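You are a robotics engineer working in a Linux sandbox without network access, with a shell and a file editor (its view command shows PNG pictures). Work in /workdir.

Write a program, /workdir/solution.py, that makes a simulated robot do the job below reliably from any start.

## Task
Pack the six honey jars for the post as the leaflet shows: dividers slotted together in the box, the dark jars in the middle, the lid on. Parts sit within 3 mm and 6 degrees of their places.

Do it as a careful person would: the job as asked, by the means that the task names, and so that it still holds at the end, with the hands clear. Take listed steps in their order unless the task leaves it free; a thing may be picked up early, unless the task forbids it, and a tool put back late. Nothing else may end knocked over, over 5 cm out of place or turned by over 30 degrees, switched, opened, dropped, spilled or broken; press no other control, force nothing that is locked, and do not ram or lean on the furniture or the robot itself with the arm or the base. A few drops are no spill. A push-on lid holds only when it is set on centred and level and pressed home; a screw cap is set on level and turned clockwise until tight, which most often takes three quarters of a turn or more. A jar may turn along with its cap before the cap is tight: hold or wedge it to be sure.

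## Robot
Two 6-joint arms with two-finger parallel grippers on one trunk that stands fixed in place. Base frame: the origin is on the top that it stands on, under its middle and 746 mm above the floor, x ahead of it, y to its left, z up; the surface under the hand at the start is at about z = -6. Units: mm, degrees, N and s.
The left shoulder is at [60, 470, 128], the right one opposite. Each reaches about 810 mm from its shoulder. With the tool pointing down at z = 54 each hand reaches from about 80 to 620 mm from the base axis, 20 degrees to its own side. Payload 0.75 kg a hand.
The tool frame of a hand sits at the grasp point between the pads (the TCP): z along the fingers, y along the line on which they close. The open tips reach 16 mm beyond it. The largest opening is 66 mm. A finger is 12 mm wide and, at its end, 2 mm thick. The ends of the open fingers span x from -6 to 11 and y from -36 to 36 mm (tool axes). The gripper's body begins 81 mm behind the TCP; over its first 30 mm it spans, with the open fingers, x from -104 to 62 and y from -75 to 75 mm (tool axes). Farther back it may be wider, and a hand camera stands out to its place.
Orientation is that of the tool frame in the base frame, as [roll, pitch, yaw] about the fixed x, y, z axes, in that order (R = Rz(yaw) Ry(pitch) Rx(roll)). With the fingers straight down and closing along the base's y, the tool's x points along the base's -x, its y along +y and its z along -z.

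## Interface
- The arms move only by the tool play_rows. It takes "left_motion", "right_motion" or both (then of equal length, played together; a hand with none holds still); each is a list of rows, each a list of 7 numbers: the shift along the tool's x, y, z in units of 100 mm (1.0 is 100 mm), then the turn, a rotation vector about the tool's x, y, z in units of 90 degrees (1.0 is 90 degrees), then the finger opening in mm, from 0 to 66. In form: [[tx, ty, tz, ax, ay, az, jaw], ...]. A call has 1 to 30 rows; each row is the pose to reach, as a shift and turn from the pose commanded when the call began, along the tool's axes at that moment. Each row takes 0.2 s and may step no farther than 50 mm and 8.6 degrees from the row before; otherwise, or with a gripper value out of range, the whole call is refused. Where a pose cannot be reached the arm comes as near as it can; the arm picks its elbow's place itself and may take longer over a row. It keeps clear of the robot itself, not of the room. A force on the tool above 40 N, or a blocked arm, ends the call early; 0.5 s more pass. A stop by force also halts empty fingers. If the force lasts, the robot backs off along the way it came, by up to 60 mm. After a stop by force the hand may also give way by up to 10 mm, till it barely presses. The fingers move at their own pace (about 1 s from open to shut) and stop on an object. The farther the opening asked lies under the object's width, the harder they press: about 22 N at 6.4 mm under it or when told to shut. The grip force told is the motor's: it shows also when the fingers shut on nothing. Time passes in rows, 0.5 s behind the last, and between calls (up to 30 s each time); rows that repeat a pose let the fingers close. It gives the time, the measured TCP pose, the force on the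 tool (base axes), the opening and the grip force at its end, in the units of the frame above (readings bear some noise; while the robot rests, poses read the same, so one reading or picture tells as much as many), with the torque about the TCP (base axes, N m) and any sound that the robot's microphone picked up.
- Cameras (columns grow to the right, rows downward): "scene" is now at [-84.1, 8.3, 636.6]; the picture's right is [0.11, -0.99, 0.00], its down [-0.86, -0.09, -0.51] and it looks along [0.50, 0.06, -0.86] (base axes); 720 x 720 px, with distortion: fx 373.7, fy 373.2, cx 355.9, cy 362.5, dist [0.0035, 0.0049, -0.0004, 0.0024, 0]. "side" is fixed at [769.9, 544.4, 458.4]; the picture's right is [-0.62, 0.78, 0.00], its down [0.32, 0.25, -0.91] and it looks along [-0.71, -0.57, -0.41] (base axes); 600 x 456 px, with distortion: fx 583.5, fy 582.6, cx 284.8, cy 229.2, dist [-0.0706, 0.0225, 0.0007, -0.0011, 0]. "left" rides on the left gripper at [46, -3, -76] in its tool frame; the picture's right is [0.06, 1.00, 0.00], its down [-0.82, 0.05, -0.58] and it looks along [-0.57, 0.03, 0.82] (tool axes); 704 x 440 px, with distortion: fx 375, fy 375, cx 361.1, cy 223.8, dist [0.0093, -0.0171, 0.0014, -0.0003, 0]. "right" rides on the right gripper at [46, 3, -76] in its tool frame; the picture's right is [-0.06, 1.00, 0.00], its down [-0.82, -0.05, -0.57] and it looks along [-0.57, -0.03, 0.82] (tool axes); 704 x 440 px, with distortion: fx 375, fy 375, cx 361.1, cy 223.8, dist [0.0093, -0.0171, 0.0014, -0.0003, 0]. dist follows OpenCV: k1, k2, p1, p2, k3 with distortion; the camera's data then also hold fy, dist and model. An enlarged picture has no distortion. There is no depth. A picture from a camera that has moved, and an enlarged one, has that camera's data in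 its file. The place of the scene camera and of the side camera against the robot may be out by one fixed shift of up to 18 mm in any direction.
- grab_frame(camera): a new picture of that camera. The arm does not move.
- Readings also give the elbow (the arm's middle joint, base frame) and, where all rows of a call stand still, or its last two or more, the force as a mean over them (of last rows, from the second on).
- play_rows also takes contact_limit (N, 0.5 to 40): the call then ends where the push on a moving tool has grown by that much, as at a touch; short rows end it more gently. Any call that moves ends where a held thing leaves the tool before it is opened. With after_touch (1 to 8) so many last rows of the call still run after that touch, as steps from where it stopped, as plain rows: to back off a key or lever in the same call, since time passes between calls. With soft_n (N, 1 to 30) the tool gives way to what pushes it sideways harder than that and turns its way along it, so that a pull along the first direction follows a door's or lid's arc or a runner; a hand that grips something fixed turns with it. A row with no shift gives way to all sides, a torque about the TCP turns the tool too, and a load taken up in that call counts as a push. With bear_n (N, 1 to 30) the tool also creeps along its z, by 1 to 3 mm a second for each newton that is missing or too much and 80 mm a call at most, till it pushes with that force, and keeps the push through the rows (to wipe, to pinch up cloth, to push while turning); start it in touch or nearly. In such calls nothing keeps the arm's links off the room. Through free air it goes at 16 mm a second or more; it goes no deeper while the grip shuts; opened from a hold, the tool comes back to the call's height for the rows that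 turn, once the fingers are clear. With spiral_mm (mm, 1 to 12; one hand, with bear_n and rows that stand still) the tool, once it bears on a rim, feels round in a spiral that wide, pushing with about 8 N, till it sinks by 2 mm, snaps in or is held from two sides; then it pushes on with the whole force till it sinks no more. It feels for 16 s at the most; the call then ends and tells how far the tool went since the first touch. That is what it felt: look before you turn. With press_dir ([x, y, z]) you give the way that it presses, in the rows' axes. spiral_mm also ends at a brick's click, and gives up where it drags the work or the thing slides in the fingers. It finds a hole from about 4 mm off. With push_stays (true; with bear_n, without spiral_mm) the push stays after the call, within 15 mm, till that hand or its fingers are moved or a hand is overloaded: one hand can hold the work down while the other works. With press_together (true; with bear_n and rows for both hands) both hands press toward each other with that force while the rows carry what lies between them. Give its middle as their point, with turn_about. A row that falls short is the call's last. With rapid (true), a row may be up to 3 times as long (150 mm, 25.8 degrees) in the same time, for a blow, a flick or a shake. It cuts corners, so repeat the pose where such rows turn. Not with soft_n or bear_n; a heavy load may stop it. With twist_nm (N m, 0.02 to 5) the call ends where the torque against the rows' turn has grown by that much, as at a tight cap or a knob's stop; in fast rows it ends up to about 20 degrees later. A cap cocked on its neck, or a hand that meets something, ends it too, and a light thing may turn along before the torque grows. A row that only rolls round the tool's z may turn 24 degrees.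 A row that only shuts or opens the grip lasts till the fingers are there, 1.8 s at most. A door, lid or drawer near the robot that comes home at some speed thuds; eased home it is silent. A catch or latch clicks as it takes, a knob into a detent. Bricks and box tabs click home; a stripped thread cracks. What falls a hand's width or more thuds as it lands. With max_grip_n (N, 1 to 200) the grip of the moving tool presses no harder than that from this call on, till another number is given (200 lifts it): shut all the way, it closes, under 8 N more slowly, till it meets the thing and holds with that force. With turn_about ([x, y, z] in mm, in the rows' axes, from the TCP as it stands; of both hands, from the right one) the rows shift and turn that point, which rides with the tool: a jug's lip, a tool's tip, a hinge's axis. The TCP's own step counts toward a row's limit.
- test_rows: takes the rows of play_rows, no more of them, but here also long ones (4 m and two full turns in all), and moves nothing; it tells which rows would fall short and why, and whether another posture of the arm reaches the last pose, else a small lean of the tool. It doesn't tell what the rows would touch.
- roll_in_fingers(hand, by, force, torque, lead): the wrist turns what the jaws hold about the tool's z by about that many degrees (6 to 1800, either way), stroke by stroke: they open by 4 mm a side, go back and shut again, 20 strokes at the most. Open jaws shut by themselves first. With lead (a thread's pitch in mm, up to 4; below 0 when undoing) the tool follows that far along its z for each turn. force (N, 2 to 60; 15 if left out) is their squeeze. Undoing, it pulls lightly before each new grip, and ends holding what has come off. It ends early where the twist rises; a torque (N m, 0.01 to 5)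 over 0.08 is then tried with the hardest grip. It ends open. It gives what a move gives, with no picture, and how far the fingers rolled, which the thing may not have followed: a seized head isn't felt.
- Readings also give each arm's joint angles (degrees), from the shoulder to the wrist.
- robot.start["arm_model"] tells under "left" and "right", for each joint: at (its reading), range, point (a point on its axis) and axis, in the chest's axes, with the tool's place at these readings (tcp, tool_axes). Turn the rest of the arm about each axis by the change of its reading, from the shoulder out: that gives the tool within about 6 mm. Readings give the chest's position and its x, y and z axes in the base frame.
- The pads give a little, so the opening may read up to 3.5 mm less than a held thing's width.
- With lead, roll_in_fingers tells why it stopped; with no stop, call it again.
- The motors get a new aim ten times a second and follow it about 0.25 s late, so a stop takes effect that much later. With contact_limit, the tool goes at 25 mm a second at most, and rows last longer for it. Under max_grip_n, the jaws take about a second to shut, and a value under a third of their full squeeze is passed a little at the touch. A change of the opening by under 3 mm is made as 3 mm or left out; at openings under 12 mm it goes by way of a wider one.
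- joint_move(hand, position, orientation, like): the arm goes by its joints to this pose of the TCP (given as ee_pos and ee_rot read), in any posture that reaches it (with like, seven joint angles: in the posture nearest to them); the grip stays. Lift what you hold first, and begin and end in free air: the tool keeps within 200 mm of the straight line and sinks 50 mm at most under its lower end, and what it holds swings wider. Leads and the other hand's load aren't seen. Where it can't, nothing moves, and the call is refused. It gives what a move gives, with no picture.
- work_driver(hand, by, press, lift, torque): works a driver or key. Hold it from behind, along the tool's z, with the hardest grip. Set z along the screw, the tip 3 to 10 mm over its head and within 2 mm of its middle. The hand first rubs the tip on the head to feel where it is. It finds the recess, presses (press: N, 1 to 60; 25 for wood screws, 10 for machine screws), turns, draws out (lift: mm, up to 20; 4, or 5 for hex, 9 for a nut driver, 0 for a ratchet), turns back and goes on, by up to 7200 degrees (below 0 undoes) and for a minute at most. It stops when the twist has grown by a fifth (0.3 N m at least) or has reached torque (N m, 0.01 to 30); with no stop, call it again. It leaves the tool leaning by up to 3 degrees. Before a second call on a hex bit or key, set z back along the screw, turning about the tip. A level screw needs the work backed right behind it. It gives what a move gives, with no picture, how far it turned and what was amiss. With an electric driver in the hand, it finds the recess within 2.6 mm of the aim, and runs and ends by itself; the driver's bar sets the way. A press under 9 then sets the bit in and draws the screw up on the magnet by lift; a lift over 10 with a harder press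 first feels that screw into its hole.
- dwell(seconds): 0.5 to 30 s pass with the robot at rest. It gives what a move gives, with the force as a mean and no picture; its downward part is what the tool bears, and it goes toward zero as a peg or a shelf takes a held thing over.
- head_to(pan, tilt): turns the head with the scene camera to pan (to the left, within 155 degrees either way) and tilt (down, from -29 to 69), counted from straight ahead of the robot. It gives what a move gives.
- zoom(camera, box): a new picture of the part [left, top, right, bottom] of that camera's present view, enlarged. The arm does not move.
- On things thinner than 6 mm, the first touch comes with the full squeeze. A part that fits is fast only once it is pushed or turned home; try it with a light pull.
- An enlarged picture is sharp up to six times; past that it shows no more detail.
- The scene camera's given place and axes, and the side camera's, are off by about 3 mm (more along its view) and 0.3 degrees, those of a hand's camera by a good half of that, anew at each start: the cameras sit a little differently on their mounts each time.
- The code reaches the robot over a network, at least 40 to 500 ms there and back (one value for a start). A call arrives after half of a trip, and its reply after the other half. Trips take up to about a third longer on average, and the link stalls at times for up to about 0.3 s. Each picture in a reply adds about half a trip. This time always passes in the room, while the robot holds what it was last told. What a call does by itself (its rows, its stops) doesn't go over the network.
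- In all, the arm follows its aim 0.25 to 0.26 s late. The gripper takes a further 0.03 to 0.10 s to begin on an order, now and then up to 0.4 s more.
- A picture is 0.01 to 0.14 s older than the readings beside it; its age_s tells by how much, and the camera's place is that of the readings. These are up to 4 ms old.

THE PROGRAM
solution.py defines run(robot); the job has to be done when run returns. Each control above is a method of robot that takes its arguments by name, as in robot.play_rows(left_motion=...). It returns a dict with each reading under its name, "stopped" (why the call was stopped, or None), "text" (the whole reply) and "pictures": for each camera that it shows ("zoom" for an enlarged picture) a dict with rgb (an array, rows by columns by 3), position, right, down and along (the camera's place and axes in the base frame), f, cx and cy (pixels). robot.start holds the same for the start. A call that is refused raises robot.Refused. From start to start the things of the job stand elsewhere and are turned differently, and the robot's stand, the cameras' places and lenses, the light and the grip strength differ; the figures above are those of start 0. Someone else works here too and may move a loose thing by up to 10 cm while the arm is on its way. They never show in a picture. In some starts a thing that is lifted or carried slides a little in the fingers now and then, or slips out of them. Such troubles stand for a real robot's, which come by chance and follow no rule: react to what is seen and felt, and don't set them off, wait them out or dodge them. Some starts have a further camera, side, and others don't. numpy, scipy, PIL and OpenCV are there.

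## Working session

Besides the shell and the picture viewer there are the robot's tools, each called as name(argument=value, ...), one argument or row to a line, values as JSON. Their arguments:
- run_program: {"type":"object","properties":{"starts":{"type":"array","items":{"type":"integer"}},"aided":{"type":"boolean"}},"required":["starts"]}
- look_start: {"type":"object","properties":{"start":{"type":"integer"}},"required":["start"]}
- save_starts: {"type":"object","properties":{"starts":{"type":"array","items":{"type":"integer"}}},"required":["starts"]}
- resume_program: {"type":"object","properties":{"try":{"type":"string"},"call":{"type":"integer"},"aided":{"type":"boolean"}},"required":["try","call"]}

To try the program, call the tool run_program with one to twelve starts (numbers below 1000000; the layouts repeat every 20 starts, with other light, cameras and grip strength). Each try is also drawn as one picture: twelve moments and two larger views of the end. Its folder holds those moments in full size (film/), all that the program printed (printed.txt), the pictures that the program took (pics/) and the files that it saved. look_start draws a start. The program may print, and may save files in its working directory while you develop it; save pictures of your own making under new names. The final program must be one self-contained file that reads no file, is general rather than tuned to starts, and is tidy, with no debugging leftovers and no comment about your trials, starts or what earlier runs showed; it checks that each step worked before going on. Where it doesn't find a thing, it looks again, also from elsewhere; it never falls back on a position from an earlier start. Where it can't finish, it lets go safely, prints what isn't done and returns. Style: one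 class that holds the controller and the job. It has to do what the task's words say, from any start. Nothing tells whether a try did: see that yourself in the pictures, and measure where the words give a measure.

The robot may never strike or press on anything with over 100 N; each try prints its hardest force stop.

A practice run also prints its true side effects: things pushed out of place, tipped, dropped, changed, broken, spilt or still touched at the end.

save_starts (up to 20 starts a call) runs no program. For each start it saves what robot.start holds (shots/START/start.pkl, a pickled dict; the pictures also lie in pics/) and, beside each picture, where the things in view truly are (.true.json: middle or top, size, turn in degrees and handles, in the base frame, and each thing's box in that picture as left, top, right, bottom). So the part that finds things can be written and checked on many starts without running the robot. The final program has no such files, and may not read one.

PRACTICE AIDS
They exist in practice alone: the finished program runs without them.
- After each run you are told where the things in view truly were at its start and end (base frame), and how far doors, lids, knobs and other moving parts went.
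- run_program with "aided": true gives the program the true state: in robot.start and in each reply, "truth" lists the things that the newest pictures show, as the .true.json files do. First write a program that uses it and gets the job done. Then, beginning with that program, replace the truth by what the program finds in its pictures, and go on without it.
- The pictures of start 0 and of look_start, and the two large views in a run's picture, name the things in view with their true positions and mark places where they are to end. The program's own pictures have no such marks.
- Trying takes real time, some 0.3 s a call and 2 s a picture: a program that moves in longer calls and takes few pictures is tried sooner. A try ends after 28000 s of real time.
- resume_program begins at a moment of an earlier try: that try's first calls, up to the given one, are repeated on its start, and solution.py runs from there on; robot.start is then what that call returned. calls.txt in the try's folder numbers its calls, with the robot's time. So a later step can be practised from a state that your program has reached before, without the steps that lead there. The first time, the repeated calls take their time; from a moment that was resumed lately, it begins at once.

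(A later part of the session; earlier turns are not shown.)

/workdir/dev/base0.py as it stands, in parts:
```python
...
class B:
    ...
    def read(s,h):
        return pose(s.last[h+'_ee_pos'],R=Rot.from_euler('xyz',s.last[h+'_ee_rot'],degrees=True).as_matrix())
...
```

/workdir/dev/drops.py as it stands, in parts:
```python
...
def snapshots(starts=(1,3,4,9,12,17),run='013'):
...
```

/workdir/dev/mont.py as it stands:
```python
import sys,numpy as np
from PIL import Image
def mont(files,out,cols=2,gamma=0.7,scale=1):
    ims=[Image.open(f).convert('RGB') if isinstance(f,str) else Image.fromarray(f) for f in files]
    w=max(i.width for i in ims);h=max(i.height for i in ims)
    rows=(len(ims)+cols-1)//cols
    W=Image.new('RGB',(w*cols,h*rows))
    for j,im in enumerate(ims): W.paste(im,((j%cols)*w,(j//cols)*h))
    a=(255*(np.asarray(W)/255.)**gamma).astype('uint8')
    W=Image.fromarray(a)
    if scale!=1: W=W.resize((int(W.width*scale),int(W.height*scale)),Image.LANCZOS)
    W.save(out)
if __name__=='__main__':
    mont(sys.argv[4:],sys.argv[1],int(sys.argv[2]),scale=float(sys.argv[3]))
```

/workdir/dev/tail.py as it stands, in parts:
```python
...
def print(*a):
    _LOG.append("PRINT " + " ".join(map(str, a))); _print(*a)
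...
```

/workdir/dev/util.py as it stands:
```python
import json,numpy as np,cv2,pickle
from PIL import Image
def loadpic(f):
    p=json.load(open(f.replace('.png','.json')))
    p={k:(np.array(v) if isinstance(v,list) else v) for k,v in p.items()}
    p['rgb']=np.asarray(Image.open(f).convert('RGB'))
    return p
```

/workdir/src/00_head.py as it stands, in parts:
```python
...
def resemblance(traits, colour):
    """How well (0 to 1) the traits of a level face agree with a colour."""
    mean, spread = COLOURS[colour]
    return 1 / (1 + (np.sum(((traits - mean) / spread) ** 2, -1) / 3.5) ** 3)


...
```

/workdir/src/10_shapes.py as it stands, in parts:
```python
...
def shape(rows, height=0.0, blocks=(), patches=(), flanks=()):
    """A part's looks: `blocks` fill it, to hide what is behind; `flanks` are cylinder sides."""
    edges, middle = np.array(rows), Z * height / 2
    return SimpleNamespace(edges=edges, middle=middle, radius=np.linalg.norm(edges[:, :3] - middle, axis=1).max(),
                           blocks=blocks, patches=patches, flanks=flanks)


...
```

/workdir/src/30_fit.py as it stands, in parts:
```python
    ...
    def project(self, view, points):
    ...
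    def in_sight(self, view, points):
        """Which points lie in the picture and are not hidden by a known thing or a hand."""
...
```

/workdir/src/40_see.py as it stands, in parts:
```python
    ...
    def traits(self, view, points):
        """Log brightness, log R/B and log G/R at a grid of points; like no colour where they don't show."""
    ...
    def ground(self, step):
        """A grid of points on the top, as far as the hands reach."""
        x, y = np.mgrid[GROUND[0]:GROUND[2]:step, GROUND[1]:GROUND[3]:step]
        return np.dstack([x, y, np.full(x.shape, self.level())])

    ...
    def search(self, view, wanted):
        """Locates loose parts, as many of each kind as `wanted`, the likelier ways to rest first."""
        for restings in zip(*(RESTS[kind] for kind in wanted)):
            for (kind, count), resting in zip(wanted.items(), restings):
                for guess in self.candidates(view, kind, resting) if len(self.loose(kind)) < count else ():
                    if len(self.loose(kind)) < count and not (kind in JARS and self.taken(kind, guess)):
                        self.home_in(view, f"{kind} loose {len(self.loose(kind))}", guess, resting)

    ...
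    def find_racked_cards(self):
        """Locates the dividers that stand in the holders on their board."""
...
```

View /workdir/shots/6/pics/000_scene.png

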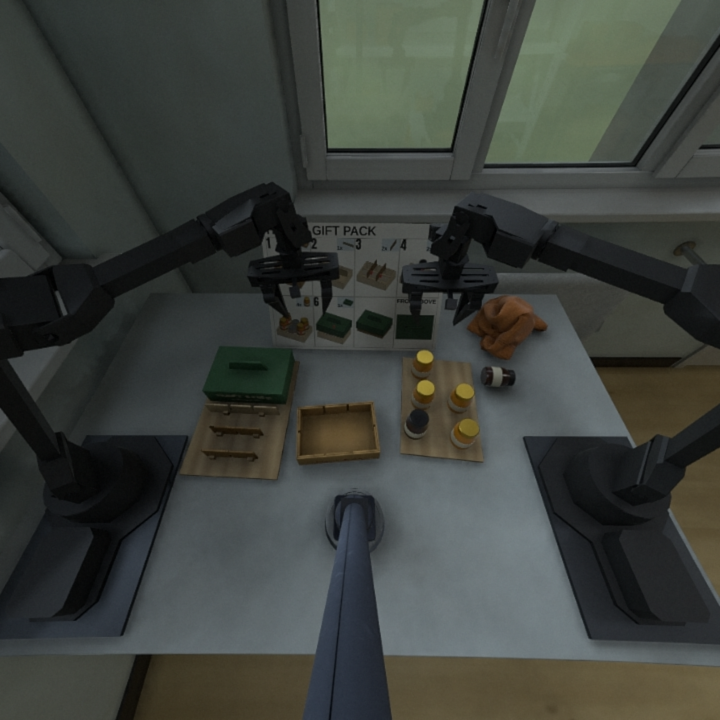

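```bash
cd /workdir; sed -n 1,68p dev/dbg.py; cat > dev/t21.py <<'EOF'
exec(open('/workdir/dev/drops.py').read())
out=[]
for s,k,place,P,T in snapshots():
    if k not in (0,): continue
    P.search(P.overview,{'lid':1});P.search(P.overview,{'light':4,'dark':2})
    grid=P.ground(5);tr=P.traits(P.overview,grid)
    seen=P.in_sight(P.overview,grid.reshape(-1,3)).reshape(grid.shape[:2])
    even=cv2.morphologyEx(tr[...,0],cv2.MORPH_GRADIENT,np.ones((3,3)))<0.25
    grey=(resemblance(tr,'grey')>0.4)
    plain=grey|(resemblance(tr,'wood')>0.2)|(cv2.dilate(np.uint8(~seen),np.ones((3,3)))>0)
    plain=cv2.morphologyEx(np.uint8(plain),cv2.MORPH_OPEN,np.ones((9,9)))
    cl=cv2.distanceTransform(1-plain,cv2.DIST_L2,3)*7
    sp=cv2.distanceTransform(np.uint8(grey&seen&even),cv2.DIST_L2,3)*5
    im=cv2.remap(P.overview.image,P.project(P.overview,grid).astype(np.float32),None,cv2.INTER_LINEAR)*150
    out.append(np.hstack([a[::-1,::-1] for a in (im,np.dstack([cl*2,sp*2,plain*60]))]))
im=np.vstack([np.hstack(out[i:i+2]) for i in (0,2,4)])
cv2.imwrite('pics/m1.png',cv2.resize(np.clip(im,0,255).astype(np.uint8)[...,::-1],None,fx=1.6,fy=1.6))
EOF
python3 dev/t21.py
```

```text
import sys,glob,pickle,numpy as np,cv2
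sys.path.insert(0,'/workdir/dev')
from util import *
from mont import mont
np.set_printoptions(precision=2,suppress=True,linewidth=200)
exec(compile(''.join(open(f).read() for f in sorted(glob.glob('/workdir/src/*.py'))),'sol','exec'))
def overlay(P,view,names,k=1,crop=None):
    im=np.clip(view.image*110,0,255).astype(np.uint8)
    im=cv2.resize(im,None,fx=k,fy=k,interpolation=cv2.INTER_CUBIC)
    cl=cv2.resize(view.clear.astype(np.uint8),im.shape[1::-1],interpolation=cv2.INTER_NEAREST)
    im[cl==0,2]=np.minimum(im[cl==0,2].astype(int)+25,255)
    for n in names:
        m=P.measure(view,n,{n:0},np.zeros(6))
        if not m: continue
        for px,nr,pl,w in zip(m.pixel,m.normal,m.place,m.weight):
            hit=np.any((w>.25)&(abs(pl)<1.3))
            t=np.array([nr[1],-nr[0]])*2.5
            f=lambda p:tuple(int(x) for x in np.round(((p+.5)*k-.5)*16))
            cv2.line(im,f(px-t),f(px+t),(0,255,255) if hit else (255,0,0),1,cv2.LINE_AA,4)
    if crop: im=im[int(crop[1]*k):int(crop[3]*k),int(crop[0]*k):int(crop[2]*k)]
    return im
def readpose(r,h): return frame(r[h+'_ee_pos'],Rotation.from_euler('xyz',r[h+'_ee_rot'],degrees=True).as_matrix())
def mkview(p,hand=None,r=None):
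    im=p['rgb'].astype(np.float32)
    b=cv2.blur(im,(5,5))[::4,::4].reshape(-1,3); g=b.mean(1)
    ok=(np.ptp(b,axis=1)<0.22*g)&(g>50)
    grey=np.median(b[ok],0) if ok.sum()>100 else np.full(3,100.)
    R=np.array([p['right'],p['down'],p['along']]).T;u,_,vt=np.linalg.svd(R)
    M=frame(p['position'],u@vt)
    if hand: M=inverse(readpose(r,hand))@M
    im=(im/grey).astype(np.float32)
    clear=np.ones(im.shape[:2],bool)
    if hand:
        b=cv2.blur(im,(5,5));d=(b.max(2)<.45)&(np.ptp(b,axis=2)<.08);d[:130]=0
        clear=cv2.dilate(d.astype(np.uint8),np.ones((11,11)))==0
    return SimpleNamespace(image=im,hand=hand,mount=M,focal=np.array([p['f'],p.get('fy',p['f'])]),centre=np.array([p['cx'],p['cy']]),dist=np.array(p.get('dist',np.zeros(5)),float),clear=clear)
def rectify(P,view,T,xr,yr,res=8):
    xs=np.arange(xr[0],xr[1],1/res);ys=np.arange(yr[1],yr[0],-1/res)
    G=np.stack([*np.meshgrid(xs,ys),np.zeros((len(ys),len(xs)))],-1)
    uv=P.project(view,apply(T,G)).astype(np.float32)
    im=np.clip(cv2.remap(view.image,uv,None,cv2.INTER_CUBIC)*130,0,255).astype(np.uint8)
    for x in range(int(np.ceil(xr[0]/10))*10,int(xr[1]),10):
        im[::6,int((x-xr[0])*res)]=255;cv2.putText(im,str(x),(int((x-xr[0])*res)+2,12),0,.4,(255,255,0))
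    for y in range(int(np.ceil((yr[0]+.1)/10))*10,int(yr[1]),10):
        im[int((yr[1]-y)*res),::6]=255;cv2.putText(im,str(y),(2,int((yr[1]-y)*res)-2),0,.4,(255,255,0))
    return im
def fq(q): return ' '.join(f'{k[0][0]}:{k[1]}={v[0]:.2f}/{v[1]}' for k,v in q.items())
def fp(T): return f"{T[:3,3]} yaw {yaw_of(T):.2f} tilt {np.degrees(T[:2,2])}"
HoneyPacker.log=lambda s,*a:None
def picfile(d,n):
    calls=[int(l.split()[0]) for l in open(d+'/calls.txt') if l.split()[-1] in('zoom','grab_frame')]
    fs=sorted(glob.glob(d+'/pics/*.png'),key=lambda f:int(f.split('/')[-1].split('_')[0]))
    return fs[len(fs)-len(calls)+calls.index(n)]
def loadfit(run,i,when='after'):
    d=f'/workdir/runs/{run}';F=pickle.load(open(d+'/fits.pkl','rb'))[i]
    P=HoneyPacker.__new__(HoneyPacker);P.random=np.random.default_rng(0)
    P.pose=dict(F[when]);P.holder=F['holder'];P.shape={n:SHAPES[kind_of(n)] for n in P.holder if kind_of(n) in SHAPES};S=[]
    for v,n in F['views']:
        v=SimpleNamespace(**v);v.clear=cv2.imdecode(v.clear,0)>0;v.maps={}
        v.image=(np.asarray(Image.open(picfile(d,v.n)).convert('RGB'))/v.white).astype(np.float32);S.append((v,[x for x in n if x in P.shape]))
    return P,S,F
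if __name__=='__main__':
    ims=[]
    for i in sys.argv[3:]:
        P,S,F=loadfit(sys.argv[1],int(i));ims+=[overlay(P,v,n) for v,n in S]
    ims.sort(key=lambda i:-i.shape[0]);n=min(len(ims),2 if len(ims) in(2,4) else 3)
    rows=[np.hstack([np.pad(i,((0,ims[k].shape[0]-i.shape[0]),(0,720-i.shape[1]),(0,0))) for i in ims[k:k+n]]) for k in range(0,len(ims),n)]
    mont([np.vstack([np.pad(r,((0,0),(0,720*n-r.shape[1]),(0,0))) for r in rows])],'/workdir/pics/m1.png',1,.75,float(sys.argv[2]))
```

View /workdir/pics/m1.png

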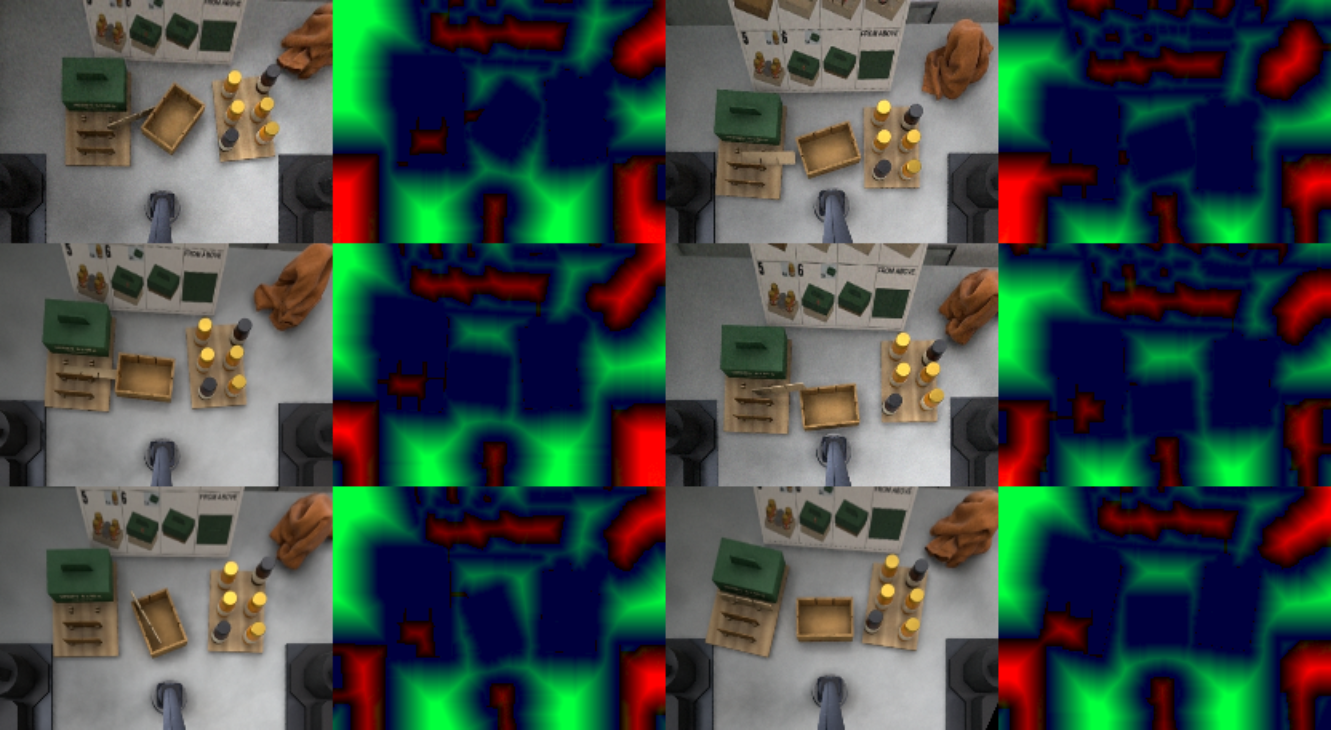

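```bash
cd /workdir; cat > dev/t21.py <<'EOF'
exec(open('/workdir/dev/drops.py').read())
out=[]
for s,k,place,P,T in snapshots():
    if k not in (0,): continue
    P.search(P.overview,{'lid':1});P.search(P.overview,{'light':4,'dark':2});P.find_racked_cards()
    grid=P.ground(5);tr=P.traits(P.overview,grid)
    seen=P.in_sight(P.overview,grid.reshape(-1,3)).reshape(grid.shape[:2])
    even=cv2.morphologyEx(tr[...,0],cv2.MORPH_GRADIENT,np.ones((3,3)))<0.2
    bare=(resemblance(tr,'grey')>0.3)&even&seen
    known=cv2.morphologyEx(np.uint8((resemblance(tr,'wood')>0.1)|~seen),cv2.MORPH_OPEN,np.ones((3,3)))
    plain=cv2.morphologyEx(bare|cv2.dilate(known,np.ones((7,7))),cv2.MORPH_OPEN,np.ones((9,9)))
    labels=cv2.connectedComponents(plain)[1]
    plain=np.uint8(labels==np.bincount(labels[labels>0]).argmax())
    cl=cv2.distanceTransform(1-plain,cv2.DIST_L2,3)*7
    sp=cv2.distanceTransform(np.uint8(bare),cv2.DIST_L2,3)*5
    im=cv2.remap(P.overview.image,P.project(P.overview,grid).astype(np.float32),None,cv2.INTER_LINEAR)*150
    out.append(np.hstack([a[::-1,::-1] for a in (im,np.dstack([cl*2,sp*2,plain*60]))]))
im=np.vstack([np.hstack(out[i:i+2]) for i in (0,2,4)])
cv2.imwrite('pics/m1.png',cv2.resize(np.clip(im,0,255).astype(np.uint8)[...,::-1],None,fx=1.3,fy=1.3))
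EOF
python3 dev/t21.py
```

```text
(no output)
```

View /workdir/pics/m1.png

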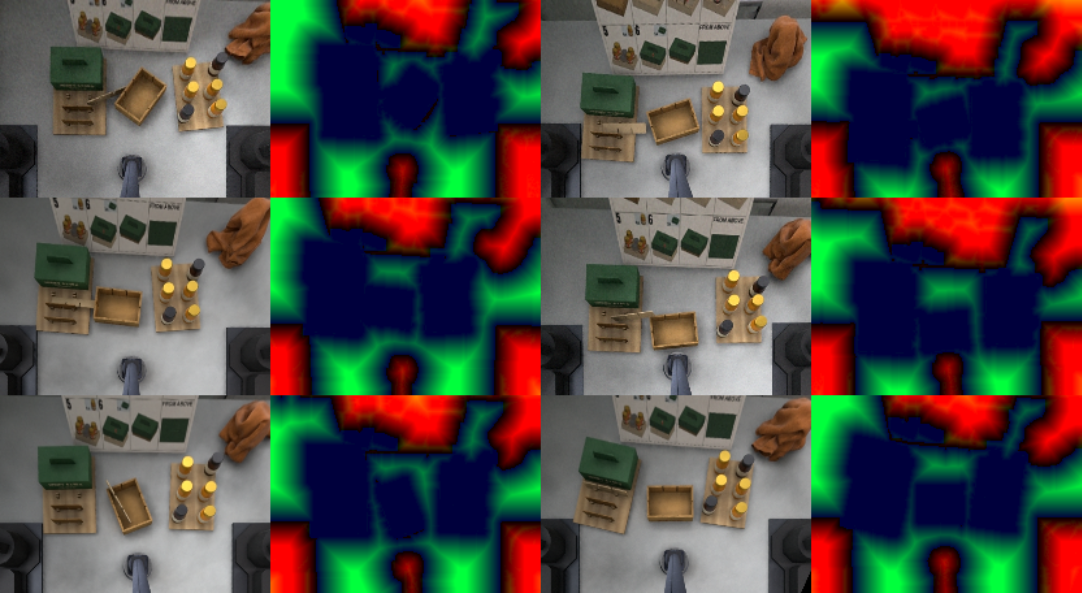

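```bash
cd /workdir; python3 - <<'EOF'
import re,glob,numpy as np,collections
D=collections.defaultdict(list)
for f in glob.glob('runs/012*/log.txt')+glob.glob('runs/013*/log.txt'):
    for l in open(f):
        m=re.search(r'(left|right)\[.*?\] (\w+) loose (\w+)\[(.*?)\]',l)
        if m and 'fit#' in l:
            q=re.search(r'[lr]:%slo%s=([\d.]+)/(\d+)'%(m[2][:2],m[3][:2]),l)
            D[m[2]].append([float(q[1]),int(q[2]),*map(float,m[4].split())])
np.set_printoptions(precision=2,suppress=True,linewidth=200)
for k,v in D.items():
    v=np.array(v);print(k,len(v),np.percentile(v[:,0],[0,2,10,50]),np.percentile(v[:,1],[0,10,50]),v[:,2:].std(0),abs(v[:,2:]).max(0))
EOF
grep -n "def find_box" -A22 dev/old/v12.py; for s in 14 15 16 17; do tail -8 runs/012_start$s/log.txt | cut -c1-150 | grep fit; done
```

```text
long 36 [0.87 0.92 0.94 0.98] [41. 44. 45.] [0.13 0.06 0.05 0.06 0.   0.05] [0.3 0.2 0.1 0.2 0.  0.1]
short 72 [0.8  0.9  0.94 0.97] [36.  40.1 52.5] [0.17 0.12 0.08 0.19 0.   0.06] [0.6 0.3 0.3 0.5 0.  0.1]
dark 70 [0.77 0.8  0.85 0.92] [47.  57.9 68. ] [0.71 0.69 0.48 0.14 0.1  0.  ] [2.7 1.9 2.1 0.3 0.4 0. ]
light 124 [0.81 0.82 0.88 0.94] [21. 50. 70.] [0.52 0.54 1.   0.11 0.11 0.  ] [1.7 1.6 3.  0.3 0.4 0. ]
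945:    def find_box(self):
946-        """Locates the box, where it was last or anywhere else; returns a close view of it."""
947-        last = self.pose.get("box")
948-        if last is not None:
949-            view = self.box_view()
950-            if self.confirm(view, "box", last, [4, 4, 0.1, 0.02, 0.02, 3]):
951-                return view
952-        rest = upright([0, 0, 0 if last is None else last[2, 3]])
953-        for guess in self.candidates(self.overview, "box", rest, range(0, 180, 10), 7, 40, 4):
954-            doubt = [7, 7, 9, 0.3, 0.3, 5]
955-            if last is not None:
956-                shift = step_between(last, guess)[:3] * [1, 1, 0]
957-                guess, doubt = last @ upright(shift, wrapped(yaw_of(guess) - yaw_of(last), 180)), [7, 7, 0.5, 0.1, 0.1, 5]
958-            self.remember("box", guess)
959-            view = self.box_view()
960-            if self.confirm(view, "box", guess, doubt, least=0.45):
961-                return view
962-        if last is not None:
963-            self.remember("box", last)
964-        raise RuntimeError("the box is not to be seen")
965-
966-    def find_jars(self, kind, wanted):
967-        """Locates loose jars of a kind, standing or lying."""
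[405 489] fit#203 s:bo=0.94/17 box[-0. 0. -0. 0. 0. -0.]
[405 489] fit#204 s:lionto=0.99/142 lid on top[-0.6 1. -0.3 0.3 -0.1 0. ]
[405 489] fit#205 s:lionto=0.99/142 lid on top[-0.6 0.9 -0.2 0.2 -0.1 0. ]
[374 522] fit#182 s:bo=0.96/24 box[-0. 0. -0. -0. -0. -0.]
[374 522] fit#183 s:lionto=1.00/127 lid on top[-0.2 -0.3 -0.2 0.2 -0. -0.3]
[374 522] fit#184 s:lionto=1.00/127 lid on top[-0.2 -0.3 -0.2 0.2 -0. -0.3]
[386 440] fit#183 s:bo=0.92/23 box[-0. -0. 0. 0. 0. 0.]
[386 440] fit#184 s:lionto=1.00/127 lid on top[-0.4 0.3 -0.2 0.2 -0.2 0.1]
[386 440] fit#185 s:lionto=1.00/127 lid on top[-0.5 0.3 -0.1 0.1 -0.1 0. ]
[389 459] fit#182 s:bo=1.00/25 box[-0. 0. 0. 0. -0. -0.]
[389 459] fit#183 s:lionto=1.00/127 lid on top[-0.8 1.2 -0.1 0.3 -0.1 0.1]
[389 459] fit#184 s:lionto=1.00/127 lid on top[-0.8 1.2 -0.1 0.3 -0.1 0. ]
```

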